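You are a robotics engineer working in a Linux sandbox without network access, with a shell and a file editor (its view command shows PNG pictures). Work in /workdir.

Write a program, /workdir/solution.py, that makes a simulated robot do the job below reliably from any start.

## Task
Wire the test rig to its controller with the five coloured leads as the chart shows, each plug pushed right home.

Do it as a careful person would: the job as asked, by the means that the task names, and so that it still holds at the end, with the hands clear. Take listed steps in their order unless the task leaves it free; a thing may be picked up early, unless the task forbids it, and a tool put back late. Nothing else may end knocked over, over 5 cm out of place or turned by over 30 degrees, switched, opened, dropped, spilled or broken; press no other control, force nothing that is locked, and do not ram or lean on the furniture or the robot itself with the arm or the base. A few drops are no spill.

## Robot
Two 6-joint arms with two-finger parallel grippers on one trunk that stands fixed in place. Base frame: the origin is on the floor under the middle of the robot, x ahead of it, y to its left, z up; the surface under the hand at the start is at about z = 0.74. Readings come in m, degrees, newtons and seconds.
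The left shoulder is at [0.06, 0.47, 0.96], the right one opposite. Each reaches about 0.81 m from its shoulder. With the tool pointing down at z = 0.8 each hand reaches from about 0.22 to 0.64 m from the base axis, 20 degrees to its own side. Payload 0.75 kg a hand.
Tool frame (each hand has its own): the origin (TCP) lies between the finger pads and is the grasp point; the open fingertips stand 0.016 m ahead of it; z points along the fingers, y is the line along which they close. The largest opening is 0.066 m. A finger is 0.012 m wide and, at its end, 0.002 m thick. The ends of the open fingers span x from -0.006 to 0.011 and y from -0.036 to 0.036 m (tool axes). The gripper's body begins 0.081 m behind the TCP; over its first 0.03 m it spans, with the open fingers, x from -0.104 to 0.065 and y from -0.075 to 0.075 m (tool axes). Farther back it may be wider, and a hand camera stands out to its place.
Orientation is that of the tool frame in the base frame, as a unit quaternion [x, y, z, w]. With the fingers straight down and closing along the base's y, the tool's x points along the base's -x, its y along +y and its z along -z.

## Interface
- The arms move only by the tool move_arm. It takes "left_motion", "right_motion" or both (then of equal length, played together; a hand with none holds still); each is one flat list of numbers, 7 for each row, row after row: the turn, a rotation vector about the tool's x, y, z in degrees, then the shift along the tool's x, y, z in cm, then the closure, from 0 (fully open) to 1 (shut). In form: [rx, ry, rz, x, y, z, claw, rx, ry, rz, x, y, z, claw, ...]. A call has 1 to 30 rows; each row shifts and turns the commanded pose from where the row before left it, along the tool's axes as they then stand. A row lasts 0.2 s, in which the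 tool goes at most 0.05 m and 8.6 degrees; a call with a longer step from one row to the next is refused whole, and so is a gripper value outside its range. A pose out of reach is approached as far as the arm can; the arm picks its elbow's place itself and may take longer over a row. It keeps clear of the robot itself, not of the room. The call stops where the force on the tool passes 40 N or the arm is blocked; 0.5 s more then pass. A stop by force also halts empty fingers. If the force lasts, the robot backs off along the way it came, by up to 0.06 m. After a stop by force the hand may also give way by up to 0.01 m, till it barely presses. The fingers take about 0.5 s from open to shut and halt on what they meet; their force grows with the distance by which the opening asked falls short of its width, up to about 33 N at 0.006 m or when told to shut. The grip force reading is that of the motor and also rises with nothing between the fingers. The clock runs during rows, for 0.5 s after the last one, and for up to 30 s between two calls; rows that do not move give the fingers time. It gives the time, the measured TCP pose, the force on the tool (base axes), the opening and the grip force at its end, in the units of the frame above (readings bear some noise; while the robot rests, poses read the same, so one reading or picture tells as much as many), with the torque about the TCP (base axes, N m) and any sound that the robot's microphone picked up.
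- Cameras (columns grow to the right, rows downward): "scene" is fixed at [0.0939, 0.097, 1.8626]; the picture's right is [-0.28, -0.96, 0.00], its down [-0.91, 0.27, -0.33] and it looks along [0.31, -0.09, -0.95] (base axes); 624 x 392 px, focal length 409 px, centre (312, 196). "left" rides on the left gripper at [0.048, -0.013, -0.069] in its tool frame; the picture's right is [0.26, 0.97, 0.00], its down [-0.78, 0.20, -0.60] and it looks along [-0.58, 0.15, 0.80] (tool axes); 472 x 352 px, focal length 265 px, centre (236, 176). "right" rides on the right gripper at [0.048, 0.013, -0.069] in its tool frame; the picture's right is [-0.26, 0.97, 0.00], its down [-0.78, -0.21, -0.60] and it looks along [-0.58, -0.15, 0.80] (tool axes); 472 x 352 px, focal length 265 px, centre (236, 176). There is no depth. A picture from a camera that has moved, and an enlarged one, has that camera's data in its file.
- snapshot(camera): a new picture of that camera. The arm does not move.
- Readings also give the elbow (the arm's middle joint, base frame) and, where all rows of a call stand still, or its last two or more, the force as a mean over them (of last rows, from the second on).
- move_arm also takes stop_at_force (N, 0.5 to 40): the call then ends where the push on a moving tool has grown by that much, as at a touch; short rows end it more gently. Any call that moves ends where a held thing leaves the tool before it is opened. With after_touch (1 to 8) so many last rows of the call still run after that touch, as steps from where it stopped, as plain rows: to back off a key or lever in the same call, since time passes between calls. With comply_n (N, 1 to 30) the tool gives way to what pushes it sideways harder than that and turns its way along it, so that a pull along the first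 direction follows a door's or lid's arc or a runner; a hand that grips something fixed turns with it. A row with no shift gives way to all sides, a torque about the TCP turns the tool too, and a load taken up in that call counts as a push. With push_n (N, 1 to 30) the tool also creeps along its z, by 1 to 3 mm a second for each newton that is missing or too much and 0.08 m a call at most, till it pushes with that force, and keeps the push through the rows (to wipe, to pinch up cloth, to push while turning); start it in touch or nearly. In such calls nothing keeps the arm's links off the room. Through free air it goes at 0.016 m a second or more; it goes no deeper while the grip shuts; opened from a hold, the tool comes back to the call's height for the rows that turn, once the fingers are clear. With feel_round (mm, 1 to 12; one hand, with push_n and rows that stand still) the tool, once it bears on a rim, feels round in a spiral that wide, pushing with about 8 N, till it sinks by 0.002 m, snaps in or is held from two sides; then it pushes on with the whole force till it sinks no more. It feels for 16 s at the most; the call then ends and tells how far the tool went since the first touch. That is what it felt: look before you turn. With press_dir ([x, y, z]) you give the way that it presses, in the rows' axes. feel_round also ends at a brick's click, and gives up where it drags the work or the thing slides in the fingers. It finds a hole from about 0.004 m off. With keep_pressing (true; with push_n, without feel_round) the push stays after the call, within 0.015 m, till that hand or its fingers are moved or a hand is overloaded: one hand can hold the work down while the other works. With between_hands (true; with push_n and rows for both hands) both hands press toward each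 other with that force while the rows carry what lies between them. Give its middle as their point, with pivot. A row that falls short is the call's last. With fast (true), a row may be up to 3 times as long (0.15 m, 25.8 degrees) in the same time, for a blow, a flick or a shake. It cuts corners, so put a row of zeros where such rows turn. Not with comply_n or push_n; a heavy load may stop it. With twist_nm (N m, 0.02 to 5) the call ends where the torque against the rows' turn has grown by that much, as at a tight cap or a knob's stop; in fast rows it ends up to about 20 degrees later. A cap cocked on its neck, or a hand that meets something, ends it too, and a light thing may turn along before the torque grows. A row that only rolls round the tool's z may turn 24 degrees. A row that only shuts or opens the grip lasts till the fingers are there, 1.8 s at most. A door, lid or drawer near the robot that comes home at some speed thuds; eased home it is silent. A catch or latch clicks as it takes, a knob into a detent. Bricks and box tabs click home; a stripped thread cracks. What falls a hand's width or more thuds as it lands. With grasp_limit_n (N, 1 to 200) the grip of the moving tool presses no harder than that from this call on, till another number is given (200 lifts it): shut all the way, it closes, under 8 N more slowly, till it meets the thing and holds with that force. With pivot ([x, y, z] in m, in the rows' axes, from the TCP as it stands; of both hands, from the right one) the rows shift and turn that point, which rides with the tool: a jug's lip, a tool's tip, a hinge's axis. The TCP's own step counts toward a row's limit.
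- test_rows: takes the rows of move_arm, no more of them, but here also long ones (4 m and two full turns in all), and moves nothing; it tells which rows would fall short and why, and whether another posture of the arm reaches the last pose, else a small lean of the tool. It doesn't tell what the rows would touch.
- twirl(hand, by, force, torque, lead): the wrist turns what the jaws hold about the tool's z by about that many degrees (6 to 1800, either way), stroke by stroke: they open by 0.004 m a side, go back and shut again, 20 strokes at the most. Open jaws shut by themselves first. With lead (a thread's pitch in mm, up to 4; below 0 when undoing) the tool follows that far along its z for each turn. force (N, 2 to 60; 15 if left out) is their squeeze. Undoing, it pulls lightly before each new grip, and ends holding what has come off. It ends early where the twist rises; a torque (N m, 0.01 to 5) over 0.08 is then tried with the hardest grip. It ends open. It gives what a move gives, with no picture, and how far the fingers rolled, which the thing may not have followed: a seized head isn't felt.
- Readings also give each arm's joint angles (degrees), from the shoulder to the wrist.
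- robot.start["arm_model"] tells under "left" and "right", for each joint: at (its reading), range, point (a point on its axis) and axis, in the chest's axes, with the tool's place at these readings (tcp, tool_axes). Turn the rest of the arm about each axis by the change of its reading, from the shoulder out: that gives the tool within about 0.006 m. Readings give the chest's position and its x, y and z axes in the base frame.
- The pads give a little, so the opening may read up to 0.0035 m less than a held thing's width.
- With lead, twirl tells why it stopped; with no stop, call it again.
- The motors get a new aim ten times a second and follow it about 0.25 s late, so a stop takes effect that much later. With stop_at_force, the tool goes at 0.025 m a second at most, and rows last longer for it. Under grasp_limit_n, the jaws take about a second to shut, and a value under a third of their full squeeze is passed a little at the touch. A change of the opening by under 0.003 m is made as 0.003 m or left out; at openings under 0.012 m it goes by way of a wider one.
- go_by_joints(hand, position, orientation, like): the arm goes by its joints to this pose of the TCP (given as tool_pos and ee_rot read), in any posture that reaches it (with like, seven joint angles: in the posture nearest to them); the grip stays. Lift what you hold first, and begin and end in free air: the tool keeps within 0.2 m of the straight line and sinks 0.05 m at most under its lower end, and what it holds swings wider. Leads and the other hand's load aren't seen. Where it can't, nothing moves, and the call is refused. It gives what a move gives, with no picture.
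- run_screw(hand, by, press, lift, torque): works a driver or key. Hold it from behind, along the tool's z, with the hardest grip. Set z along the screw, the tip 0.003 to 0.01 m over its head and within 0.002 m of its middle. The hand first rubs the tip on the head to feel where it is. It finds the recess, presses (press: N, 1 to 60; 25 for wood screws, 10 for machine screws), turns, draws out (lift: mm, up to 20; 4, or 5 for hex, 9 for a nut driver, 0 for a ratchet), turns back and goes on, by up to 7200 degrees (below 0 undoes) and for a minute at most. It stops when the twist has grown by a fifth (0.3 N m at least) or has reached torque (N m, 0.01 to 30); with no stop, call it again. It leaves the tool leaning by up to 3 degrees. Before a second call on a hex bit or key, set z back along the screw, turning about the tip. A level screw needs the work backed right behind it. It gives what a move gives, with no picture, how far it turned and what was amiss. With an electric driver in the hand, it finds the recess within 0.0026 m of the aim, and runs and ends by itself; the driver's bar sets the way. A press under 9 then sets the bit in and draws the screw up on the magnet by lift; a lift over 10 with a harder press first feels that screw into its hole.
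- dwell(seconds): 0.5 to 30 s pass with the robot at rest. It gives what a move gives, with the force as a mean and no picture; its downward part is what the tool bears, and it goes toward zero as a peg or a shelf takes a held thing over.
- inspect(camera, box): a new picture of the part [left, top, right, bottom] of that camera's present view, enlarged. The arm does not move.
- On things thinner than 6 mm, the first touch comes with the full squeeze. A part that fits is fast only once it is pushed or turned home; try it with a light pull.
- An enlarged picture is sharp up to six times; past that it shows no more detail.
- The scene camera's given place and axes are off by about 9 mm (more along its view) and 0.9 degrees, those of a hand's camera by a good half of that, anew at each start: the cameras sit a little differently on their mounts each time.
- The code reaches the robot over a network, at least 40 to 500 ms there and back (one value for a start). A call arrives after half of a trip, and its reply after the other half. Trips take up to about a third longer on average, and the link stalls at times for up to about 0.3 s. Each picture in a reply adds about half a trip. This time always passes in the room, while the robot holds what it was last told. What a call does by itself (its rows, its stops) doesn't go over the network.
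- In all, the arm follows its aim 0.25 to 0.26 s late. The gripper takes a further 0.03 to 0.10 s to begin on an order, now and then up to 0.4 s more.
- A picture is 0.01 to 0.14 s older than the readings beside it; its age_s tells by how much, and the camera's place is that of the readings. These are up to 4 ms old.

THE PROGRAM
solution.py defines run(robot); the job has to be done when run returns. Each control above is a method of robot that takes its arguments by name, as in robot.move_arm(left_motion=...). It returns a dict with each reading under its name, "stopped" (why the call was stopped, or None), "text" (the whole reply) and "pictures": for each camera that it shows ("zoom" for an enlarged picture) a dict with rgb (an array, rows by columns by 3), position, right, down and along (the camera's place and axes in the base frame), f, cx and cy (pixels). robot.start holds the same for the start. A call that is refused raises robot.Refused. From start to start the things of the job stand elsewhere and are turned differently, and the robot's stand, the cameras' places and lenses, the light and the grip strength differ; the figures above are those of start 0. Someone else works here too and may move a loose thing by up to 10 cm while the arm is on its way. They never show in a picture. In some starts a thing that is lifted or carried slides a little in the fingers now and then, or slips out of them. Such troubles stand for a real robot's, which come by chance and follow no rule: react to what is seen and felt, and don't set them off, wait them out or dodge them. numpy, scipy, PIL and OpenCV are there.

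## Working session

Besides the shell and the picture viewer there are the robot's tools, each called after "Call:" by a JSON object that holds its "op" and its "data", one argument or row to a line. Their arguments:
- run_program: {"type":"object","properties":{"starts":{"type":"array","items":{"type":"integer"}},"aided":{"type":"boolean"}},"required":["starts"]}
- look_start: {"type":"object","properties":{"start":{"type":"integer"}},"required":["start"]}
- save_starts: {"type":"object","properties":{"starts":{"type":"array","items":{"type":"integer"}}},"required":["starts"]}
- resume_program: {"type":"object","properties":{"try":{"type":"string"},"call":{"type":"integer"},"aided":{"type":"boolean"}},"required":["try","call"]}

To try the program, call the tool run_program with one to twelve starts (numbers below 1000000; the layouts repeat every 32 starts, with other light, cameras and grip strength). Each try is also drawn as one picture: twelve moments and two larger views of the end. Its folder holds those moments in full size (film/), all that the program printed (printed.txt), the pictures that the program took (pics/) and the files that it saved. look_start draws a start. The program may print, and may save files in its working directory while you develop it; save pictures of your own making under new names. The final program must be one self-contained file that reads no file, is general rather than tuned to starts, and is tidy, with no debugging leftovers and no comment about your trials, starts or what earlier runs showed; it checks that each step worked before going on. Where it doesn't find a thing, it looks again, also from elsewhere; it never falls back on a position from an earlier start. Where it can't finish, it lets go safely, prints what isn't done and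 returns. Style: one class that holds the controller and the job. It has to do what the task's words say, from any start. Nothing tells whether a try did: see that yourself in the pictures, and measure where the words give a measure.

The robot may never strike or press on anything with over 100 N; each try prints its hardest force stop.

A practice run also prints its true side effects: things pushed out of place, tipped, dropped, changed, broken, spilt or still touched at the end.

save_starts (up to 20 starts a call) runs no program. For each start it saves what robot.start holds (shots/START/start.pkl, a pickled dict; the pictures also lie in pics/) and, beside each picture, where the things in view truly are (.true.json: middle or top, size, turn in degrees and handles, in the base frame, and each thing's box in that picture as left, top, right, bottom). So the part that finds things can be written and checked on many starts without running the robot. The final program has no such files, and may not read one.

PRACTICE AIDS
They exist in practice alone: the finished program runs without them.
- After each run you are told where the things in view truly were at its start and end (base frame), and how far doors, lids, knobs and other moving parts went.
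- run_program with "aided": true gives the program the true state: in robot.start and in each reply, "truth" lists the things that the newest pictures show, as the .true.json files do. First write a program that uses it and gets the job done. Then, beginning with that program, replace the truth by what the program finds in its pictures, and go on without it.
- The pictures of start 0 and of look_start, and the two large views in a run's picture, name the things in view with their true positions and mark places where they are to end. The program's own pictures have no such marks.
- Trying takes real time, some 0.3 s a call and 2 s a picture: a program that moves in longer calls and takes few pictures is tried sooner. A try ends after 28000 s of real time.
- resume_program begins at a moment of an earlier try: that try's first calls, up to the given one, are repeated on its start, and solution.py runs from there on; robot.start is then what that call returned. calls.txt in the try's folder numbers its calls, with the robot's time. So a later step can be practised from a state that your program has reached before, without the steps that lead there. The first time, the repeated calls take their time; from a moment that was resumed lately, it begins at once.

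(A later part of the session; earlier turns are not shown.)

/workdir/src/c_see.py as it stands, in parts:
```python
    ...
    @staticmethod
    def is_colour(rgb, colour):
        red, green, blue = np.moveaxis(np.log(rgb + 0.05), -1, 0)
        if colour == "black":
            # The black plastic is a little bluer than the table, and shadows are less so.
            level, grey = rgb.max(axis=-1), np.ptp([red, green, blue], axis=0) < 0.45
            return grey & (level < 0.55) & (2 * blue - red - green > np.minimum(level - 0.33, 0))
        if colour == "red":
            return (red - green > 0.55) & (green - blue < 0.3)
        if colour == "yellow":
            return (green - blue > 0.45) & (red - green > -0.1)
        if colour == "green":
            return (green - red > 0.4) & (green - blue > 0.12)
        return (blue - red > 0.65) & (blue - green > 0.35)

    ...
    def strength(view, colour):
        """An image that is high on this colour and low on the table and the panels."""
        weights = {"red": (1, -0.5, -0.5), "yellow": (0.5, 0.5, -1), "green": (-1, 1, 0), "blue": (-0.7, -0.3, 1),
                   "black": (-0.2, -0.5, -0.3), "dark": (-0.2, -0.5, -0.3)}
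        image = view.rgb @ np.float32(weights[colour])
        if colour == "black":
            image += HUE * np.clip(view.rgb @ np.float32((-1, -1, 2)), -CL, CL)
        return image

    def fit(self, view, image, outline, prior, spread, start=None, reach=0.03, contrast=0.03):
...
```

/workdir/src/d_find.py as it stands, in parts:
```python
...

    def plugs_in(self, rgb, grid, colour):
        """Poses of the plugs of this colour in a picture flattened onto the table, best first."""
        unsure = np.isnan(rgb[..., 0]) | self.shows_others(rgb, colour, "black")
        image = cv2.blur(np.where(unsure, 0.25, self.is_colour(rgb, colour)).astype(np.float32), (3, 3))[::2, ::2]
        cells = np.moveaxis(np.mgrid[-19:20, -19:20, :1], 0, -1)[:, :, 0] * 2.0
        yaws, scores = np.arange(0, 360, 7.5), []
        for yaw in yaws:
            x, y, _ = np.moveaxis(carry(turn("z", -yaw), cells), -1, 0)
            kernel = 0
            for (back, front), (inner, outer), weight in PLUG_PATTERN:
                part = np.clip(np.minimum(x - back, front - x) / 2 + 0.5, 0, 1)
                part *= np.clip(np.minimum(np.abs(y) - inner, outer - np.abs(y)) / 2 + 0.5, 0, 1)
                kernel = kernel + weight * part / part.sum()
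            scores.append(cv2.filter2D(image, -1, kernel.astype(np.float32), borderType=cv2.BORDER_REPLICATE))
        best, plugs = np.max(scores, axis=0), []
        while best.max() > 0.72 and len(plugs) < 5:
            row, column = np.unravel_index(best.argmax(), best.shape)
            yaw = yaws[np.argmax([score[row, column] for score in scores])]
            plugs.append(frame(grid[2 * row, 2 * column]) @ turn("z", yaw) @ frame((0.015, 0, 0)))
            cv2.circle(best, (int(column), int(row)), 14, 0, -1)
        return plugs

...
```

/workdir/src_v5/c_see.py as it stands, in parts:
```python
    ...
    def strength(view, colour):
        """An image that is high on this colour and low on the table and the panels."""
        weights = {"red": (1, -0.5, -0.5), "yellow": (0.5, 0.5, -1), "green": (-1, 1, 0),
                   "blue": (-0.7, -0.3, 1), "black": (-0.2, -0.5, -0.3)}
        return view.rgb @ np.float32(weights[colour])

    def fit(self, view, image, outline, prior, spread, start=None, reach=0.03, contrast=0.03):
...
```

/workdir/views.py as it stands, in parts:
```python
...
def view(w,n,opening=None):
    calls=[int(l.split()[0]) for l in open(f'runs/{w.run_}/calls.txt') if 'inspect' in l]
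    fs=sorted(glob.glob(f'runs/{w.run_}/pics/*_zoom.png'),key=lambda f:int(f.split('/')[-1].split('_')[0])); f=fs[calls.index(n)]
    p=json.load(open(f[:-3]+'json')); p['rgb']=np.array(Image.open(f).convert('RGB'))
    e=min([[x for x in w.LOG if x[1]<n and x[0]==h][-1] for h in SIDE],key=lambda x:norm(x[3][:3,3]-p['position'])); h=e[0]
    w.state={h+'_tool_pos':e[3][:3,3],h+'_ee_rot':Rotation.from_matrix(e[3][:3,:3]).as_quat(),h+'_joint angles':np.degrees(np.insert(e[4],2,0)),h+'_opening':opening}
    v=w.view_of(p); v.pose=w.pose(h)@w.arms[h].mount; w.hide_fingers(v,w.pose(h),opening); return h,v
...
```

```bash
cd /workdir && sed -n 1,380p src/f_job.py
```

```text
    def scan(self, closely=False):
        """Picture the table from above; returns the poses of its loose plugs by colour, likeliest first."""
        front = min(box.pose[0, 3] for box in self.boxes.values())
        span = [self.boxes[hand].pose[1, 3] + 0.42 * SIDE[hand] for hand in ("right", "left")]
        grid = self.table_grid((front - 0.33, front + 0.1), span, TABLE + PLUG_RADIUS, 0.001)
        rgb = np.full(grid.shape, np.nan, np.float32)
        for part in np.array_split(np.arange(grid.shape[1]), 3):
            view = self.look("scene", grid[:, part].reshape(-1, 3)[::23])
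            rgb[:, part] = self.level(self.flatten(view, grid[:, part]))
        # Whatever is dark and wider than a plug is the robot, seen in front of the table.
        dark = ((rgb.max(axis=-1) < 0.8) & (grid[..., 0] > front - 0.275)).astype(np.uint8)
        robot = cv2.dilate(cv2.erode(dark, np.ones((29, 29))), np.ones((49, 49))) > 0
        rgb[robot | ~self.on_free_table(self.scene, grid)] = np.nan
        if closely:
            self.scan_by_hand(rgb, grid, front)
        self.note("scan", rgb)
        rgb[grid[..., 0] < front - 0.315] = np.nan
        self.table, loose = SimpleNamespace(rgb=rgb, grid=grid, leads={}, distances={}), {}
        for colour in PIN:
            self.table.leads[colour], self.table.distances[colour] = self.leads_in(rgb, colour)
            sockets = [self.target(hand, colour) for hand in SIDE if (hand, colour) in self.plugged]
            plugs = [plug for plug in self.plugs_in(rgb, grid, colour)
                     if plug[0, 3] > front - 0.297 and not any(self.seems_in(plug, socket) for socket in sockets)]
            loose[colour] = sorted((plug for plug in plugs if self.failures_at(plug) < 2 + closely), key=self.failures_at)
        return loose

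    def failures_at(self, plug):
        """How often a hand has failed to take a plug at this place."""
        return sum(is_close(plug, spot, 0.02, 181) for spot in self.shunned)

    def scan_by_hand(self, rgb, grid, front):
        """Lay the hand cameras' views of the table over the scene camera's."""
        nearest = np.full(grid.shape[:2], 0.2)
        for hand, side in SIDE.items():
            self.unpark(hand)
            self.set_claw(hand, FULL_OPENING)
            for back, y in ((0.13, 0.12), (0.13, 0.3), (0.13, 0.48), (0.27, 0.48), (0.27, 0.3), (0.27, 0.12)):
                self.move(hand, frame((front - back, side * y, TABLE + 0.25)) @ attitude(-10))
                view = self.look(hand)
                seen = self.level(self.flatten(view, grid))
                distance = norm(grid[..., :2] - (front - back + 0.02, side * y), axis=-1)
                better = (distance < nearest) & ~np.isnan(seen[..., 0]) & self.on_free_table(view, grid)
                rgb[better], nearest[better] = seen[better], distance[better]
            self.park(hand)

    @staticmethod
    def level(rgb):
        """Even out the light over a picture of the table."""
        small = np.clip(np.nan_to_num(rgb[::4, ::4], nan=1.0), 0.6, 1.6)
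        light = cv2.medianBlur((small * 150).astype(np.uint8), 15) / np.float32(150)
        return rgb / cv2.resize(light, rgb.shape[1::-1])

    def seems_in(self, plug, socket):
        """Whether what looks like a lying plug is the one in this socket."""
        eye = self.scene.pose[:3, 3]
        raised = eye + (plug[:3, 3] - eye) * (socket[2, 3] - eye[2]) / (plug[2, 3] - eye[2])
        seen = carry(inverse(socket), raised + plug[:3, 0] * -PLUG_BODY / 2)
        return -0.05 < seen[0] < 0.02 and abs(seen[1]) < 0.03 and abs(plug[:3, 0] @ socket[:3, 0]) > 0.8

    def target(self, hand, colour):
        return self.socket(hand, CHART[colour][hand == "right"])

    # -------------------------------------------------------------- planning

    def room(self, tool, opening, correction=np.eye(4)):
        """How far the gripper at this pose stays from the trunk, the boxes and the plugs in them.

        The robot guards its trunk by its readings, so that limit moves with their correction.
        """
        lines = [self.split((x, -half, z), (x, half, z), 12).reshape(-1, 3) for x, half, z in BODY]
        for side in (-1, 1):
            front, heel, *knuckle = self.finger((TIP_FRONT, HEEL, *KNUCKLE), side, opening)
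            lines += [np.linspace(tip, corner, 6) for tip, corner in
                      ((front, knuckle[2]), (heel, knuckle[0]), (heel, knuckle[3]), (front, knuckle[3]))]
        blocks = [(correction, (-1, -1, 0), (TRUNK[0], 1, TRUNK[1]))]
        for box in self.boxes.values():
            half, (setback, top) = box.width / 2, box.machinery
            blocks += [(box.pose, (0, -half, -1), (box.depth, half, box.height)),
                       (box.pose, (setback, -half, -1), (box.depth, half, top))]
        blocks += [(self.target(*end), (-0.05, -0.008, -0.008), (0, 0.008, 0.008)) for end in self.plugged]
        points, least = carry(tool, np.vstack(lines)), np.inf
        for pose, low, high in blocks:
            local = carry(inverse(pose), points)
            outside = np.maximum(low - local, local - high)
            least = min(least, (norm(np.maximum(outside, 0), axis=1) + np.minimum(outside.max(axis=1), 0)).min())
        return least

    def strain(self, hand, tool, opening):
        """The cost of gripping at this pose with too little room or too near the joints' ends."""
        angles = self.posture(hand, tool)
        if angles is None:
            return 1000.0
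        correction = self.correction(hand, angles, self.arms[hand].offsets)
        room = min(self.room(tool @ frame((max(back - 0.035, 0) / 2, 0, -back)),
                             opening + max(back - 0.016, 0) / 2, correction)
                   for back in (0, 0.016, 0.035, 0.06, 0.085))
        spare = min(self.spare_reach(hand, pose) for pose in (tool, hovering(tool)))
        return 15000 * max(0.005 - room, 0) + 10 * max(4 - spare, 0)

    def hold(self, place=FIRM_PLACE, yaw=0, tilt=TILT, roll=0, opening=0.024, clearance=0.0005):
        """The tool's pose in the frame of a lying plug, its fingertips so far above the table."""
        tool = frame((-place, 0, 0)) @ turn("z", yaw) @ attitude(tilt, roll) @ frame((-0.003, 0, -0.016))
        tips = [self.finger((HEEL, TIP_FRONT), side, opening) for side in (-1, 1)]
        lowest = carry(tool, np.vstack(tips))[:, 2].min()
        return tool @ frame((0, 0, (lowest + PLUG_RADIUS - clearance) / -tool[2, 2]))

    def plan_grip(self, hand, plug, spaces):
        """The best grip on a lying plug, given the space beside each place on it.

        Where another lead lies close, the fingertips stay above it.
        """
        grips = []
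        ways = product(GRIP_PLACES.items(), (0, 10, -10, 180), (TILT, 10, -10), range(-40, 41, 8))
        for (place, (_, width)), yaw, tilt, roll in ways:
            lack = width / 2 + 0.0043 - spaces[place]
            firm = place == FIRM_PLACE and lack <= 0 and yaw == 0 and tilt == TILT and abs(roll) <= 16
            cost = (abs(roll) + min(abs(yaw), 20) + 1000 * abs(place - FIRM_PLACE)
                    + (0 if firm else 22 + 0.3 * abs(tilt - 10)) + (15 + 4000 * lack if lack > 0 else 0))
            opening = width + (0.0075 if abs(roll) <= 8 else 0.0045) + 0.002 * (abs(yaw) == 10)
            clearance = 0.0 if abs(roll) >= 16 else 0.004 if lack > 0 else 0.0005
            grips.append(SimpleNamespace(place=place, opening=opening, firm=firm, cost=cost,
                                         way=(place, yaw, tilt, roll, opening, clearance)))
        best = None
        for grip in sorted(grips, key=lambda grip: grip.cost):
            if best is None or grip.cost < best.cost:
                grip.tool = self.hold(*grip.way)
                grip.cost += self.strain(hand, plug @ grip.tool, grip.opening)
                best = grip if best is None or grip.cost < best.cost else best
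        return best

    def elbow_room(self, colour, plug, place=FIRM_PLACE):
        """How far the other leads lie from this place on a plug."""
        axis = [(x - place, 0, 0) for x in (-0.006, -0.002, 0.002, 0.006, 0.01)]
        return self.at(self.table.distances[colour], self.table.grid, carry(plug, axis), 0).min()

    def share_out(self, colour, plugs):
        """Which hand takes which of a lead's loose plugs."""
        hands = [hand for hand in SIDE if (hand, colour) not in self.plugged]
        plugs = sorted(plugs[:len(hands)], key=lambda plug: -plug[1, 3])
        if len(plugs) < len(hands):
            hands = ["left" if plug[1, 0] + 5 * plug[1, 3] > 0 else "right" for plug in plugs]
        return dict(zip(hands, plugs))

    def hindrance(self, colour, plug, own_socket):
        """How much a lead, once it is plugged in, would be in the way of another lead's loose plug.

        Its plugs may stand over that plug, its loop may cover it, or catch its cord on the way to its socket.
        """
        left, right = (self.target(hand, colour) for hand in SIDE)
        tails = carry(inverse(plug), [carry(socket, (-0.04, 0, 0)) for socket in (left, right)])
        beneath = sum(15 * max(0.09 - abs(y), 0) for x, y, _ in tails if -0.14 < x < 0.04)
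        middle, half = (left[:2, 3] + right[:2, 3]) / 2, (left[1, 3] - right[1, 3]) / 2
        depth = PLUG_LENGTH + np.sqrt(max(2 * (CORD_LENGTH / np.pi) ** 2 - half ** 2, 0))
        outside = (norm((plug[:2, 3] - middle) / (depth, half)) - 1) * depth
        caught = np.clip(0.5 - outside / 0.08, 0, 1) * (0.3 + (abs(own_socket[1, 3] - middle[1]) > half))
        return beneath + 2 * max(0.05 - abs(outside), 0) + 4 * half ** 2 * caught

    def choose(self, loose, whole):
        """The lead to wire next and its plugs by hand; with whole, one whose loose plugs are all in sight.

        A half-wired lead comes first, then one that lies clear and begins the order with the least hindrance.
        """
        leads = {colour: self.share_out(colour, plugs) for colour, plugs in loose.items()}
        hindrances = {(first, later): sum(self.hindrance(first, plug, self.target(hand, later))
                                          for hand, plug in leads[later].items())
                      for first, later in permutations(leads, 2)}
        options = []
        for colour, plugs in leads.items():
            wired = sum((hand, colour) in self.plugged for hand in SIDE)
            if plugs and not (whole and wired + len(plugs) < 2):
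                cost = 0.3 * sum(self.troubles.count((hand, colour)) for hand in plugs) - 0.5 * wired
                cost += sum(0.2 * (self.boxes[hand].pose[0, 3] - plug[0, 3])
                            + 10 * max(0.016 - self.elbow_room(colour, plug), 0) for hand, plug in plugs.items())
                cost += min(sum(hindrances[pair] for pair in combinations((colour, *rest), 2))
                            for rest in permutations(other for other in leads if leads[other] and other != colour))
                options.append((cost, colour, plugs))
        return min(options)[1:] if options else None

    def plan_tug(self, hand, colour, rgb, grid, end):
        """The tool's pose that takes a lead by a free stretch of its cord, not far from this end."""
        own, space = self.leads_in(rgb, colour)
        own &= norm(grid - end, axis=-1) > 0.055
        points = grid[own]
        costs = np.abs(norm(points - end, axis=1) - 0.09) + 10 * np.maximum(0.025 - space[own], 0)
        for point in points[np.argsort(costs)][::20]:
            stretch = points[norm(points - point, axis=1) < 0.012]
            x, y, _ = np.linalg.svd(stretch - stretch.mean(axis=0))[2][0]
            place = frame((*stretch.mean(axis=0)[:2], TABLE + PLUG_RADIUS)) @ turn("z", np.degrees(np.arctan2(y, x)))
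            for yaw in (0, 180):
                tool = place @ self.hold(0, yaw, 10, opening=0.03, clearance=0.001)
                if len(stretch) > 30 and self.strain(hand, tool, 0.03) == 0:
                    return tool
        raise RuntimeError("the cord cannot be reached")

    def free_spot(self, hand):
        """A place for the held plug, near where it lay, at which it could be gripped firmly."""
        load, side, other = self.arms[hand].load, SIDE[hand], OTHER[hand]
        front, (x, y) = self.boxes[hand].pose[0, 3], load.origin[:2, 3]
        anchor, reach = load.origin[:2, 3], np.inf
        if self.arms[other].load or (other, load.colour) in self.plugged:
            anchor = (self.pose(other) if self.arms[other].load else self.target(other, load.colour))[:2, 3]
            reach = max(0.5, norm((self.pose(hand) @ load.pose)[:2, 3] - anchor))
            y = anchor[1] + side * min(side * (y - anchor[1]), reach)
        y = side * max(side * y, 0.16)
        options = []
        for outward in {np.clip(round(side * heading(load.origin)), 50, 100), 60, 0}:
            turned = turn("z", side * outward)
            for new_x, inward in product(np.arange(max(0.275, front - 0.24), front - 0.08, 0.008), np.arange(-0.04, 0.1, 0.015)):
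                spot = frame((new_x, y - side * inward, TABLE + PLUG_RADIUS)) @ turned
                cost = (np.hypot(new_x - x, inward) + 2 * max(0.2 * abs(new_x - x) - inward, 0)
                        + 10 * max(0.026 - self.elbow_room(load.colour, spot), 0)
                        + 20 * max(norm(spot[:2, 3] - anchor) - reach, 0)
                        + 0.03 * norm(gap(spot, load.origin)[3:]) + 0.1 * (outward == 0))
                options.append((cost, len(options), spot))
        least, best, firm = np.inf, None, self.hold()
        for cost, _, spot in sorted(options)[:150]:
            if cost < least:
                cost += 0.01 * self.strain(hand, spot @ firm, 0.024) + 0.02 * self.strain(hand, spot @ inverse(load.pose), 0.026)
                least, best = (cost, spot) if cost < least else (least, best)
        return best

    def offer(self, hand, back, up=0.0):
        """The tool's pose that holds the plug in front of its seat, leaning clear of the panel."""
        load = self.arms[hand].load
        tilt = np.degrees(np.arctan2(load.pose[2, 0], -load.pose[0, 0]))
        pin = frame((PIN[load.colour], 0, 0))
        tip = load.socket @ frame((-back, 0, up)) @ pin @ turn("xy", load.roll, min(tilt - TILT + 1, 0))
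        return tip @ inverse(load.pose @ pin)

    def way_out(self, hand, height, inward):
        """Poses that lift the tool off the table, draw it back from the panel and slacken its lead."""
        here = self.pose(hand)
        back = min(self.boxes[hand].pose[0, 3] - 0.11 - here[0, 3], 0)
        return [frame((share * back, -SIDE[hand] * inward * (1 + 2 * share) / 3, max(TABLE + z - here[2, 3], 0))) @ here
                for share, z in ((0, 0.035), (1, height))]

    # ------------------------------------------------------------- measuring

    def plug_box(self, plug, margin):
        return carry(plug, [(x, y, 0) for x in (-PLUG_LENGTH - margin, margin) for y in (-margin, margin)])

    def look_past_others(self, hand, colour, plug, margin):
        """A picture of a plug's place, in which the other leads are marked as things that may cover it."""
        view = self.look(hand, self.plug_box(plug, margin))
        others = cv2.blur(self.shows_others(view.rgb, colour).astype(np.float32), (7, 7)) > 0.9
        view.others = (others & (view.hidden == 0)).astype(np.uint8)
        view.hidden |= others
        return view

    @staticmethod
    def block(pose, low, high):
        """Points that fill a block in a pose's frame."""
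        return carry(pose, list(product(*(np.arange(first, last + 1e-4, 0.002) for first, last in zip(low, high)))))

    def share(self, view, mask, points, outside=0):
        """How many of the points lie on a mask of the picture."""
        return self.sample(mask, self.project(view, points), outside).mean()

    def filled(self, view, plug, colour):
        """How much of a plug's body has its colour in the picture, of the part that nothing covers."""
        rgb = self.flatten(view, self.block(plug, (0.002 - PLUG_BODY, -0.006, 0), (-0.001, 0.006, 0)))
        bare = ~np.isnan(rgb[:, 0]) & ~self.shows_others(rgb, colour)
        return self.is_colour(rgb, colour).mean() / max(bare.mean(), 0.2)

    def sight(self, hand, colour, guess, within):
        """A lying plug's pose as the hand camera shows it near the guess, and whether other leads crowd it."""
        view = self.look_past_others(hand, colour, guess, within + 0.01)
        x, y, z = guess[:3, 3]
        grid = self.table_grid((x - 0.1, x + 0.1), (y - 0.1, y + 0.1), z, 0.001)
        starts = [guess] + [plug @ half_turn for plug in self.plugs_in(self.flatten(view, grid), grid, colour)[:2]
                            for half_turn in (np.eye(4), frame((-0.032, 0, 0)) @ turn("z", 180))]
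        image, outline = self.strength(view, colour), self.plug_outline(view)

        def merit(fit):
            return np.nansum(2 * fit[1] - 1) + 20 * self.filled(view, fit[0], colour) + 4 * fit[0][:3, 0] @ guess[:3, 0]

        # The height is held at first, lest the plug and its shadow pass for a nearer plug.
        plug, _ = max((self.fit(view, image, outline, start, [0.01, 0.01, 0.0001, 20, 1, 15], reach=0.04)
                       for start in starts), key=merit)
        plug, hits = max((self.fit(view, image, outline, plug, [0.003, 0.003, 0.0015, 20, 3, 5],
                                   plug @ frame((0, aside, 0)), reach=0.012)
                          for aside in (0, -0.002, 0.002, -0.004, 0.004)), key=merit)
        self.note("sight", view, plug, hits)
        if (np.nansum(hits) < 14 or np.nanmean(hits) < 0.55 or self.filled(view, plug, colour) < 0.5
                or norm(plug[:3, 3] - guess[:3, 3]) > 0.02 + 1.5 * within):
            raise RuntimeError("no plug lies flat where it was seen")
        height = np.clip(plug[2, 3], TABLE + PLUG_RADIUS - 0.003, TABLE + PLUG_RADIUS + 0.006)
        plug = frame((*plug[:2, 3], height)) @ turn("z", heading(plug))
        return plug, self.share(view, view.others, self.block(plug, (-0.04, -0.012, 0.004), (0.012, 0.012, 0.018))) > 0.01

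    @staticmethod
    def unrolled(held):
        """A held plug's pose, rolled about its own axis till its y lies across the fingers."""
        axis = held[:3, 0]
        across = (0, 1, 0) - axis[1] * axis
        across /= norm(across)
        return frame(held[:3, 3], np.column_stack([axis, across, np.cross(axis, across)]))

    def holds(self, hand):
        return self.arms[hand].load is not None and ON_BODY[0] < self.opening(hand) < ON_BODY[1] + 0.001

    def fit_held(self, hand, view):
        """The held plug's pose in the tool's frame."""
        tool, load = self.pose(hand), self.arms[hand].load
        axis = load.pose[:3, 0] * (1, 0, 1) / norm(load.pose[:3:2, 0])
        prior = self.unrolled(frame(load.pose[:3, 3] * (1, 0, 1), axis[:, None]))
        shifts = [(x, 0, z) for x in (-0.005, 0, 0.005) for z in (-0.003, 0, 0.003)]
        plug, hits = self.best_fit(view, self.strength(view, load.colour), self.plug_outline(view), tool @ prior,
                                   [0.005, 0.0007, 0.003, 2, 5, 1.5], shifts, reach=0.025)
        self.note("held", view, plug, hits)
        if np.nansum(hits) < 15 or np.nanmean(hits) < 0.55:
            raise RuntimeError("the plug does not sit right in the fingers")
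        return self.unrolled(inverse(tool) @ plug)

    def fit_socket(self, view, socket, plug, colour, spread):
        """A socket's pose, bettered by what the picture shows of its disc past the plug."""
        pin = np.vstack([self.ring(x, 0.003, 8) for x in (0, PIN[colour])])
        for solid in (*self.plug_solids(), pin):
            self.hide(view, carry(plug, solid), 0.003)
        segments = self.circle((0, 0, 0), DISC_RADIUS, 64)
        shifts = np.mgrid[-1:2, -1:2, -1:2].reshape(3, -1).T * spread
        seen, hits = self.best_fit(view, self.strength(view, "dark"), lambda pose: segments, socket,
                                   [*spread, 0.01, 0.01, 0.01], shifts, reach=0.015)
        self.note("socket", view, seen, hits, segments)
        return seen if np.nansum(hits) > 10 and np.nanmean(hits) > 0.6 else socket

    def stands_out(self, hand, colour):
        """Look down on a socket; returns how far its plug is from home, or None if it has none."""
        socket = self.target(hand, colour)
        for back, up, tilt in ((0.035, 0.095, 8), (0.06, 0.075, 15)):
            stand = socket @ frame((-back, 0, up))
            roll = self.easiest_roll(hand, [stand], tilt)
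            self.move(hand, stand @ frame((0, up * np.tan(np.radians(-roll)), 0)) @ attitude(tilt, roll))
            view = self.look(hand, self.plug_box(socket, 0.02))
            whole = deepcopy(view)
            # The socket's disc may have the plug's own colour.
            self.hide(view, carry(socket, self.ring(0, DISC_RADIUS + 0.003, 16)))
            plug, hits = self.best_fit(view, self.strength(view, colour), self.plug_outline(view), socket,
                                       [0.005, 0.002, 0.0002, 20, 3, 3],
                                       [(x, 0, 0) for x in (0, -0.004, -0.008, -0.012)], reach=0.02)
            self.note("sight", view, plug, hits)
            if np.nansum(hits) >= 12 and self.filled(view, plug, colour) >= 0.4:
                return -(inverse(self.fit_socket(whole, socket, plug, colour, (0.002, 0.002, 0.0001))) @ plug)[0, 3]
        return None

    # -------------------------------------------------------------- handling

    def hover(self, hand, pose):
        """Go to a pose over the table, by a high way where it is far."""
        here = self.pose(hand)
        high = [frame((0, 0, max(TABLE + 0.18 - end[2, 3], 0))) @ end for end in (here, pose)]
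        self.move(hand, *([] if is_close(pose, here, 0.08, 45) else high), pose)

    def line_up(self, hand, colour, plug, spaces):
        """Bring the open fingers round a lying plug; returns its pose, the grip and whether other leads crowd it."""
        grip = self.plan_grip(hand, plug, spaces)
        self.set_claw(hand, 0.05)
        for plans_left in (2, 1, 0):
            over = hovering(plug @ grip.tool)
            self.hover(hand, over)
            plug, _ = self.sight(hand, colour, plug, 0.04)
            if plans_left:
                grip = self.plan_grip(hand, plug, spaces)
            if is_close(hovering(plug @ grip.tool), over, 0.045, 25):
                break
        self.note("plan", hand, grip.way, grip.firm, round(grip.cost, 1), self.room(plug @ grip.tool, grip.opening))
        self.set_claw(hand, grip.opening + 0.012)
        self.move(hand, plug @ grip.tool @ frame((0, 0, -0.035)), stride=0.02)
        plug, crowded = self.sight(hand, colour, plug, 0.006)
        if crowded:
            plug = self.edge_in(hand, colour, plug, grip)
        else:
            self.set_claw(hand, grip.opening)
            self.settle(hand, plug @ grip.tool @ frame((0, 0, -0.016)), 0.0015, 3)
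        self.move(hand, plug @ grip.tool @ frame((0, 0, -0.006)), stride=0.012)
        self.settle(hand, plug @ grip.tool, 0.001, 3)
        return plug, grip, crowded

    def edge_in(self, hand, colour, plug, grip):
```

```bash
cd /workdir && sed -n 380,720p src/f_job.py; cat mk.py; cat k26.py k28.py
```

```text
    def edge_in(self, hand, colour, plug, grip):
        """Slide the shut fingers over a plug and open them there, so that no other lead gets between them.

        Returns the plug's pose after that.
        """
        tips = carry(grip.tool, (HEEL, TIP_FRONT))
        rise = PLUG_RADIUS + 0.0015 - (tips[:, 1:] @ -grip.tool[1:3, 2]).min() / norm(grip.tool[1:3, 2])
        entry = plug @ grip.tool @ frame((0, 0, -rise / norm(grip.tool[1:3, 2])))
        above = frame((0, 0, -0.04))
        self.move(hand, entry @ above, stride=0.02)
        view = self.look_past_others(hand, colour, plug, 0.04)

        def risk(start):
            crossing = self.share(view, view.hidden, self.block(start, (-0.006, -0.006, 0), (0.016, 0.006, 0.016)), 1)
            return crossing + 3 * norm(gap(start, entry)) + (self.room(start, 0.0) < 0.003)

        start = min((frame((x, y, 0)) @ entry for x, y in product(np.arange(-0.03, 0.031, 0.006), repeat=2)), key=risk)
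        self.note("edge", view, plug, start, entry, risk(start))
        self.set_opening(hand, 0.0)
        self.move(hand, start @ above, start @ frame((0, 0, -0.004)), stride=0.015)
        self.settle(hand, start, 0.001, 2)
        self.settle(hand, entry, 0.0015, 2)
        self.set_opening(hand, grip.opening)
        return self.sight(hand, colour, plug, 0.006)[0]

    def draw_back(self, hand):
        """Draw the held plug back from under the other leads."""
        load = self.arms[hand].load
        goal = frame(-0.035 * load.origin[:3, 0] + (0, 0, 0.004)) @ self.pose(hand)
        if self.room(goal, 0.015) > 0.003:
            self.move(hand, goal, stride=0.012)
            load.origin = load.origin @ frame((-0.035, 0, 0))

    def is_fouled(self, hand):
        """Lift the held plug a little; returns whether another lead comes along on it."""
        load = self.arms[hand].load
        self.move(hand, frame((0, 0, 0.03)) @ self.pose(hand), stride=0.012)
        plug = self.pose(hand) @ load.pose
        view = self.look_past_others(hand, load.colour, plug, 0.012)
        self.note("foul", view, plug, self.share(view, view.others, self.block(plug, (-0.026, -0.003, 0.004), (0, 0.003, 0.004))))
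        return self.share(view, view.others, self.block(plug, (-0.026, -0.003, 0.004), (0, 0.003, 0.004))) > 0.04

    def pick(self, hand, colour, plug):
        """Take hold of a lying plug; one that cannot be gripped firmly is first laid in a better place."""
        spaces = {place: self.elbow_room(colour, plug, place) for place in GRIP_PLACES}
        for _ in range(5):
            plug, grip, crowded = self.line_up(hand, colour, plug, spaces)
            self.set_opening(hand, 0.0)
            self.note("gripped", hand, self.opening(hand))
            least, most = GRIP_PLACES[grip.place]
            if not least < self.opening(hand) < most:
                spaces[grip.place] = min(spaces[grip.place], most / 2 + 0.004) - 0.004
                self.let_go(hand)
                continue
            socket = self.target(hand, colour)
            self.arms[hand].load = SimpleNamespace(
                colour=colour, pose=inverse(self.pose(hand)) @ plug, origin=plug, socket=socket,
                roll=self.easiest_roll(hand, [socket @ frame((-back, 0, 0.008)) for back in (0.005, 0.06)]))
            if crowded:
                self.draw_back(hand)
            if grip.firm and not (crowded and self.is_fouled(hand)):
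                return
            plug, spaces = self.lay(hand), dict.fromkeys(GRIP_PLACES, np.inf)
        raise RuntimeError("the plug cannot be gripped firmly")

    def tug(self, hand, colour):
        """Draw a plug that cannot be found or taken into the open by its cord."""
        cord = self.table.grid[self.table.leads[colour]]
        if not len(cord):
            raise RuntimeError("the lead is not in sight")
        end, rgb, grid = cord[np.argmax(SIDE[hand] * cord[:, 1])], self.table.rgb, self.table.grid
        self.set_claw(hand, 0.05)
        tool = self.plan_tug(hand, colour, rgb, grid, end)
        self.hover(hand, hovering(tool))
        x, y, z = tool[:3, 3]
        grid = self.table_grid((x - 0.05, x + 0.05), (y - 0.05, y + 0.05), TABLE + 0.004, 0.001)
        tool = self.plan_tug(hand, colour, self.flatten(self.look(hand), grid), grid, end)
        self.note("tug", hand, end, tool, round(heading(tool)))
        self.set_claw(hand, 0.03)
        self.move(hand, tool @ frame((0, 0, -0.04)), tool @ frame((0, 0, -0.004)), stride=0.015)
        self.settle(hand, tool, 0.001, 2)
        self.set_opening(hand, 0.0)
        self.note("gripped", hand, self.opening(hand))
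        pull = (tool[:3, 3] - end) * (1, 1, 0)
        pull *= np.clip(norm(pull) + 0.02, 0.08, 0.14) / norm(pull)
        pull[0] = np.clip(tool[0, 3] + pull[0], 0.29, self.boxes[hand].pose[0, 3] - 0.1) - tool[0, 3]
        self.move(hand, *(frame(share * pull + (0, 0, up)) @ tool for share, up in ((0.1, 0.05), (0.9, 0.05), (1, 0.012))),
                  stride=0.015)
        self.let_go(hand)
        self.shunned.clear()

    def lay(self, hand):
        """Put the held plug down at a free spot and let go; returns the spot."""
        spot = self.free_spot(hand)
        self.note("spot", hand, spot, round(heading(spot)))
        goal = spot @ inverse(self.arms[hand].load.pose)
        self.move(hand, *self.way_out(hand, 0.045, 0.01), frame((0, 0, 0.035)) @ goal, frame((0, 0, 0.006)) @ goal,
                  stride=0.02)
        self.settle(hand, goal, 0.002, 2)
        self.let_go(hand)
        return spot

    def let_go(self, hand):
        self.arms[hand].load = None
        self.set_opening(hand, 0.026)
        self.move(hand, self.pose(hand) @ frame((0, 0, -0.05)), stride=0.02)

    def put_back(self, hand, colour):
        """Empty a hand whose plug did not get into its socket."""
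        load = self.arms[hand].load
        if load and self.opening(hand) > 0.002 and self.pose(hand)[2, 3] > TABLE + 0.025:
            self.note("putback", hand, colour)
            self.lay(hand)
        elif self.arms[hand].claw == 1:
            self.let_go(hand)

    def bring(self, hands):
        """Carry the held plugs in step to the front of their sockets; returns whether they got there."""
        for _ in range(3):
            ways = {}
            for hand in filter(self.holds, hands):
                load = self.arms[hand].load
                load.pose = self.unrolled(load.pose)
                ways[hand] = [*self.way_out(hand, 0.08, 0.025), self.offer(hand, 0.065, 0.035), self.offer(hand, 0.05)]
            if not ways or not self.drive(ways, 0.025):
                return True
        return False

    def insert(self, hand, colour):
        """Line the held plug up with its socket and push it in."""
        load, pin = self.arms[hand].load, PIN[colour]
        for up, pushes in ((0, PUSHES), (0, FIRM_PUSHES), (0.002, FIRM_PUSHES), (-0.002, FIRM_PUSHES)):
            if not self.holds(hand):
                raise RuntimeError("the plug slipped from the fingers")
            self.settle(hand, self.offer(hand, 0.04), 0.003, 2)
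            view = self.look(hand, np.vstack([self.plug_box(self.pose(hand) @ load.pose, 0.012),
                                              carry(load.socket, self.ring(0, 0.016, 8))]))
            load.pose = self.fit_held(hand, view)
            load.socket = frame((0, 0, up)) @ self.fit_socket(
                view, self.target(hand, colour), self.pose(hand) @ load.pose, colour, (0.0003, 0.002, 0.002))
            home = self.offer(hand, 0.0)
            self.note("inhand", load.pose, round(np.degrees(np.arctan2(load.pose[2, 0], -load.pose[0, 0])), 1), load.roll, self.room(home, 0.015))
            if self.room(home, 0.015) < 0.001 or not is_close(load.pose, inverse(self.hold()), 0.012, 14):
                raise RuntimeError("the plug has slid too far in the fingers")
            for back in (0.014, 0.008, 0.003):
                self.move(hand, self.offer(hand, pin + back), stride=0.012)
            self.settle(hand, self.offer(hand, pin + 0.003), 0.002, 2)
            if self.press(hand, home, load.socket[:3, 0], pin, pushes) < 0.003 and self.holds(hand):
                return
            self.drive({hand: [self.offer(hand, pin + 0.01)]}, 0.005)
        raise RuntimeError("the plug does not go into its socket")

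    def press(self, hand, home, way, pin, pushes):
        """Push the held plug on, ever harder, till it sinks no more; returns how far it is from home."""
        def remainder():
            return (home[:3, 3] - self.pose(hand)[:3, 3]) @ way

        for force in pushes:
            left = remainder()
            self.note("press", force, gap(self.pose(hand), home)[:3], self.state[hand + "_ft_force"])
            goal = min(left - np.clip(left, 0.001, 0.003), pin - 0.004)
            if self.drive({hand: [frame(-goal * way) @ home]}, 0.004, force * way):
                return remainder()
            seated = force >= 16 and remainder() < 0.002 and left - remainder() < 0.0004
            missed = force >= 9 and remainder() > pin - 0.0015
            if seated or missed or remainder() < -0.003:
                break
        self.note("pressed", force, gap(self.pose(hand), home)[:3], self.state[hand + "_ft_force"])
        self.ease_off(hand, way)
        return remainder()

    def ease_off(self, hand, way):
        """Take the push off the tool, unless the robot has done so itself at an overload."""
        self.play({hand: [self.still(hand)]})
        if self.force(hand) @ way < -8:
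            self.drive({hand: [self.pose(hand)]}, 0.01, 0.01 * way)
        else:
            self.note("RELAXED", hand, self.force(hand) / 1000)
            self.drop_aim(hand)

    def reseat(self, hand, colour, out):
        """Grip a plug that stands out of its socket and push it on."""
        socket = self.target(hand, colour)
        home = socket @ turn("x", self.easiest_roll(hand, [socket])) @ self.hold()
        goal = frame(-out * socket[:3, 0]) @ home
        self.set_claw(hand, 0.028)
        self.move(hand, goal @ frame((0, 0, -0.06)), goal @ frame((0, 0, -0.015)), stride=0.02)
        self.settle(hand, goal, 0.0008, 4)
        self.set_opening(hand, 0.0)
        self.press(hand, home, socket[:3, 0], PIN[colour], FIRM_PUSHES)
        self.let_go(hand)

    def withdraw(self, *hands):
        """Lift the empty hands clear of everything and park them."""
        for hand in hands:
            self.arms[hand].load = None
            self.set_claw(hand, max(self.opening(hand), 0.026))
            for _ in range(3):
                if self.pose(hand)[2, 3] < TABLE + 0.16:
                    self.drive({hand: self.way_out(hand, 0.2, 0.0)[1:]})
        self.park(*hands)

    # --------------------------------------------------------------- the job

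    def prepare(self):
        """Calibrate the cameras and the arms, and measure where the sockets are."""
        for hand, side in SIDE.items():
            view = self.view_of(self.robot.start["pictures"][hand])
            for y in (0.3, 0.15, 0.4, None):
                if self.calibrate_camera(hand, view):
                    break
                if y is None:
                    raise RuntimeError(f"the {hand} camera does not show its fingers clearly")
                self.move(hand, frame((0.33, side * y, TABLE + 0.2)) @ attitude(0))
                view = self.look(hand)
        self.park(*SIDE)
        seen = self.boxes["right"].pose if any(self.find_boxes(self.look("scene")) for _ in range(2)) else None
        if seen is None:
            self.unpark("right")
            self.move("right", frame((0.42, -0.18, TABLE + 0.42)) @ attitude(0))
            if not self.find_boxes(self.look("right")):
                raise RuntimeError("the controller is not in sight")
        for hand in ("right", "left"):
            self.survey(hand)
        self.park(*SIDE)
        if seen is not None:
            self.scene.pose = self.boxes["right"].pose @ inverse(seen) @ self.scene.pose

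    def check(self, hand, colour):
        """See that a plug is home, and press it on where it is not."""
        for tries_left in (2, 1, 0):
            self.plugged.pop((hand, colour), None)
            out = self.stands_out(hand, colour)
            self.note("seat", hand, colour, out and round(1000 * out, 1))
            if out is None:
                raise RuntimeError("the socket is empty")
            self.plugged[hand, colour] = out
            if out < HOME_GAP:
                return
            if tries_left:
                self.reseat(hand, colour, out)
        raise RuntimeError("the plug does not go right home")

    def plug_in(self, hand, colour):
        self.insert(hand, colour)
        self.let_go(hand)
        self.check(hand, colour)

    def attempt(self, step, hand, colour, *more):
        """Do a step on one end of a lead; returns whether it worked."""
        try:
            step(hand, colour, *more)
        except (RuntimeError, self.robot.Refused) as why:
            print(f"{hand} hand, {colour} lead: {why}")
            self.troubles.append((hand, colour))
            return False
        return True

    def connect(self, colour, plugs):
        """Take up a lead by its loose ends and plug them in; the hands end empty and parked."""
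        self.unpark(*plugs)
        for hand, plug in plugs.items():
            if not self.attempt(self.pick, hand, colour, plug):
                self.shunned.append(plug)
                break
        else:
            if self.bring(plugs):
                for hand in plugs:
                    self.attempt(self.plug_in, hand, colour)
            else:
                self.troubles += [(hand, colour) for hand in plugs]
        for hand in plugs:
            self.attempt(self.put_back, hand, colour)
        self.withdraw(*plugs)

    def recover(self, hand, colour):
        """Look for a missing plug in its socket, or else draw it out by its cord."""
        self.unpark(hand)
        self.set_claw(hand, FULL_OPENING)
        self.attempt(self.check, hand, colour)
        if (hand, colour) not in self.plugged:
            self.attempt(self.tug, hand, colour)
        self.withdraw(hand)

    def check_all(self):
        self.note("finalcheck")
        self.unpark(*SIDE)
        for hand in SIDE:
            self.set_claw(hand, FULL_OPENING)
            for colour in sorted(PIN, key=lambda colour: CHART[colour][hand == "right"]):
                self.attempt(self.check, hand, colour)
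            self.withdraw(hand)

    def undone(self):
        return [end for end in product(SIDE, PIN) if self.plugged.get(end, np.inf) >= HOME_GAP]

    def plug_all(self, patience):
        """Plug in the loose ends, till none is left or so many steps have failed."""
        while len(self.troubles) < patience:
            missing = [end for end in self.undone() if end not in self.plugged]
            if not missing:
                return
            task = self.choose(self.scan(), whole=True) or self.choose(self.scan(closely=True), whole=False)
            if task:
                self.connect(*task)
            else:
                self.recover(*min(missing, key=self.troubles.count))

    def wire(self):
        self.prepare()
        for patience in (10, 20, 30):
            self.plug_all(patience)
            self.check_all()
            if not self.undone():
                return

    def run(self):
        try:
            self.wire()
        except (RuntimeError, self.robot.Refused) as why:
            print(f"Stopped: {why}")
            for hand in SIDE:
                self.set_opening(hand, max(self.opening(hand), 0.026))
        for hand, colour in self.undone():
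            print(f"Not done: the {colour} plug is not home in the {self.boxes[hand].name}")


def run(robot):
    Wiring(robot).run()
import sys,dev,re
src=dev.source()
if len(sys.argv)==1: src=re.sub(r'(?m)^ *self\.note\(.*\n','',src)
for f in sys.argv[1:]: src+='\n'+open(f).read()
open('/workdir/solution.py','w').write(src); compile(src,'s','exec')
from views import *
import sys
class Rb:
    def __init__(s,fs): s.fs=fs
    def inspect(s,camera,box):
        f=s.fs.pop(0); p=json.load(open(f[:-3]+'json')); p['rgb']=np.array(Image.open(f).convert('RGB')); return {'pictures':{'zoom':p}}
ims=[]
for run in sys.argv[1:]:
  for wf in sorted(glob.glob(f'runs/{run}/w*.pkl'),key=lambda f:int(f.split('/w')[-1][:-4]))[:5]:
    n=int(wf.split('/w')[-1][:-4]); w=M.Wiring.__new__(M.Wiring); vars(w).update(pickle.load(open(wf,'rb'))); w.state={}
    calls=[int(l.split()[0]) for l in open(f'runs/{run}/calls.txt') if 'inspect' in l]
    fs=sorted(glob.glob(f'runs/{run}/pics/*_zoom.png'),key=lambda f:int(f.split('/')[-1].split('_')[0]))
    w.robot=Rb([fs[calls.index(n+k)] for k in (1,2,3)]); w.note=lambda t,a:ims.append(np.clip(np.nan_to_num(a[::-1,::-1])*170,0,255).astype('u1'))
    r=w.scan(); need={c:2-sum((h,c) in w.plugged for h in SIDE) for c in PIN}
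    odd={c:[(*np.round(1000*p[:2,3]).astype(int).tolist(),round(heading(p))) for p in v] for c,v in r.items() if len(v)!=need[c]}
    if odd: print(run,n,odd)
dev.sheet([cv2.resize(i,None,fx=.7,fy=.7) for i in ims[:2]],1,'v/m2.png')
from views import *
import sys,os
src=open('k26.py').read(); exec(src[src.index('class Rb'):src.index('ims=[]')])
if not os.path.exists('scans.pkl'):
  D=[]
  for run in [r[5:] for r in sorted(glob.glob('runs/02[26]_*')+glob.glob('runs/030_*'))]:
    for wf in sorted(glob.glob(f'runs/{run}/w*.pkl'),key=lambda f:int(f.split('/w')[-1][:-4]))[:4:3]:
        n=int(wf.split('/w')[-1][:-4]); w=M.Wiring.__new__(M.Wiring); vars(w).update(pickle.load(open(wf,'rb'))); w.state={}
        calls=[int(l.split()[0]) for l in open(f'runs/{run}/calls.txt') if 'inspect' in l]
        fs=sorted(glob.glob(f'runs/{run}/pics/*_zoom.png'),key=lambda f:int(f.split('/')[-1].split('_')[0]))
        w.robot=Rb([fs[calls.index(n+k)] for k in (1,2,3)]); w.note=lambda *a:None; w.scan()
        D.append((run,n,w.table.rgb.astype('f2'),w.table.grid[0,0],2-sum((h,'black') in w.plugged for h in SIDE)))
  pickle.dump(D,open('scans.pkl','wb'))
D=pickle.load(open('scans.pkl','rb'))
code=dev.source().replace('while best.max() > 0.72 and len(plugs) < 5:','self.sc=[]\n        while best.max() > 0.3 and len(plugs) < 5:').replace('            yaw = yaws[np.argmax','            self.sc.append(best.max())\n            yaw = yaws[np.argmax')
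N={}; exec(code,N); W=N['Wiring']; old=W.is_colour
def var(top,thr,blur=0):
    def f(rgb,c):
        if c!='black': return old(rgb,c)
        r,g,b=np.moveaxis(np.log(rgb+.05),-1,0); L=rgb.max(-1); H=2*b-r-g
        return (np.ptp([r,g,b],axis=0)<.45)&(L<top)&(H>thr(L))
    return f
V={'now':var(.55,lambda L:np.minimum(L-.33,0)),'plain':var(.55,lambda L:-9),'plain.65':var(.65,lambda L:-9),'h-.05 .65':var(.65,lambda L:np.minimum(L-.33,0)-.05),'slope.68':var(.68,lambda L:.5*(L-.6)),'h0 .7':var(.7,lambda L:np.minimum(L-.4,0))}
for name in sys.argv[1:] or V:
    T,Fa=[],[]
    for run,n,rgb,o,need in D:
        if '1038' in run: continue
        rgb=rgb.astype('f4'); w=W.__new__(W); w.is_colour=V[name]
        grid=w.table_grid((0,rgb.shape[0]/1000-1e-6),(0,rgb.shape[1]/1000-1e-6),0,.001)+o
        P=w.plugs_in(rgb,grid,'black'); s=[x for x,p in zip(w.sc,P) if p[0,3]>o[0]+.033]+[0]*3
        if need==2: T.append((round(float(s[1]),2),run[:3]+run[9:],n)); Fa.append(s[2])
    print(name,len(T),np.percentile([t[0] for t in T],[10,25,50]).round(2),sorted(T)[:5],'false',np.sort(Fa)[-4:].round(2))
```

```bash
cd /workdir && cat ed.py && cat > e1.py <<'EOF'
from ed import *
import re
s=open('src/c_see.py').read()
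s=s.replace('''                   "black": (-0.2, -0.5, -0.3), "dark": (-0.2, -0.5, -0.3)}
        image = view.rgb @ np.float32(weights[colour])
        if colour == "black":
            image += HUE * np.clip(view.rgb @ np.float32((-1, -1, 2)), -CL, CL)
        return image
''','''                   "black": (-0.2, -0.5, -0.3)}
        return view.rgb @ np.float32(weights[colour])
''')
s=s.replace('''    def is_colour(rgb, colour):
''','''    def is_colour(rgb, colour, afar=False):
''')
s=s.replace('''            # The black plastic is a little bluer than the table, and shadows are less so.
            level, grey = rgb.max(axis=-1), np.ptp([red, green, blue], axis=0) < 0.45
            return grey & (level < 0.55) & (2 * blue - red - green > np.minimum(level - 0.33, 0))
''','''            # The black plastic is a little bluer than the table, and shadows are less so; from afar it looks paler.
            level, grey = rgb.max(axis=-1), np.ptp([red, green, blue], axis=0) < 0.45
            palest, least_blue = (0.68, (level - 0.6) / 2) if afar else (0.55, np.minimum(level - 0.33, 0))
            return grey & (level < palest) & (2 * blue - red - green > least_blue)
''')
open('src/c_see.py','w').write(s)
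s=open('src/d_find.py').read().replace('"dark"','"black"')
s=s.replace('def plugs_in(self, rgb, grid, colour):','def plugs_in(self, rgb, grid, colour, afar=False):')
s=s.replace('''        image = cv2.blur(np.where(unsure, 0.25, self.is_colour(rgb, colour)).astype(np.float32), (3, 3))[::2, ::2]
''','''        image = np.where(unsure, 0.25, self.is_colour(rgb, colour, afar))
        image = cv2.blur(image.astype(np.float32), (3, 3))[::2, ::2]
''')
open('src/d_find.py','w').write(s)
s=open('src/f_job.py').read().replace('"dark"','"black"')
s=s.replace('self.plugs_in(rgb, grid, colour)\n                     if plug','self.plugs_in(rgb, grid, colour, afar=not closely)\n                     if plug')
open('src/f_job.py','w').write(s)
EOF
python3 e1.py && grep -n 'afar\|"dark"\|HUE' src/*.py; python3 mk.py rec.py && ls runs | tail -20
```

```text
def sub(f,a,b):
    f='/workdir/src/'+f; s=open(f).read(); assert s.count(a)==1,(f,a,s.count(a)); open(f,'w').write(s.replace(a,b))
def between(f,a,b,new):
    f='/workdir/src/'+f; s=open(f).read(); i=s.index(a); j=s.index(b,i+1); open(f,'w').write(s[:i]+new+s[j:])
src/c_see.py:79:    def is_colour(rgb, colour, afar=False):
src/c_see.py:82:            # The black plastic is a little bluer than the table, and shadows are less so; from afar it looks paler.
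src/c_see.py:84:            palest, least_blue = (0.68, (level - 0.6) / 2) if afar else (0.55, np.minimum(level - 0.33, 0))
src/d_find.py:115:    def plugs_in(self, rgb, grid, colour, afar=False):
src/d_find.py:118:        image = np.where(unsure, 0.25, self.is_colour(rgb, colour, afar))
src/f_job.py:23:            plugs = [plug for plug in self.plugs_in(rgb, grid, colour, afar=not closely)
026_start30
026_start31
026_start4
026_start44
026_start48
026_start6
027_start4
030_start1001
030_start1019
030_start1022
030_start1038
030_start11
030_start20
030_start22
030_start23
030_start25
030_start26
030_start29
030_start4
031_start4
```

```bash
cd /workdir && time python3 k26.py $(ls runs | grep -E '^030|^026') 2>&1 | cut -c1-250 | tail -40
```

```text
030_start1001 97 {'green': [(403, 546, 90)]}
030_start1038 27 {'red': [(465, -295, -83)], 'black': [(225, 174, 98)], 'green': [(321, 328, 90)], 'blue': [(437, 284, 82)]}
030_start1038 87 {'red': [(463, -282, -60)], 'black': [(227, 178, 90)], 'green': [(321, 326, 90)], 'blue': [(437, 284, 82)]}
030_start1038 95 {'red': [(463, -282, -60)], 'black': [(225, 174, 98)], 'green': [(321, 328, 90)], 'blue': [(437, 284, 82)]}
030_start1038 100 {'red': [(463, -282, -60)], 'black': [(225, 174, 98)], 'green': [], 'blue': [(437, 284, 82)]}
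030_start1038 160 {'red': [(463, -282, -60)], 'green': [(321, 328, 90)], 'blue': [(437, 284, 82)]}
real	3m20.496s
user	3m9.185s
sys	0m2.774s
```

```bash
cd /workdir && time python3 mock.py 4 7 2>&1 | tail -20 | cut -c1-200
```

```text
4 0.495 -0.17 t 324 calls 211 cpu 4 blu yel red gre bla [('r', 'blue', (0, 10, 24), 46.0), ('spot', [0.41, -0.27], -60)] 
7 0.545 -0.12 t 329 calls 211 cpu 4 blu yel red gre bla [('r', 'green', (0, -10, 24), 52.0), ('spot', [0.46, -0.17], -60)] 
    BAD ('right', 'lay', 'room', np.float64(1.6), [0.481, -0.157, 0.775])
real	0m9.062s
user	0m8.698s
sys	0m0.162s
```

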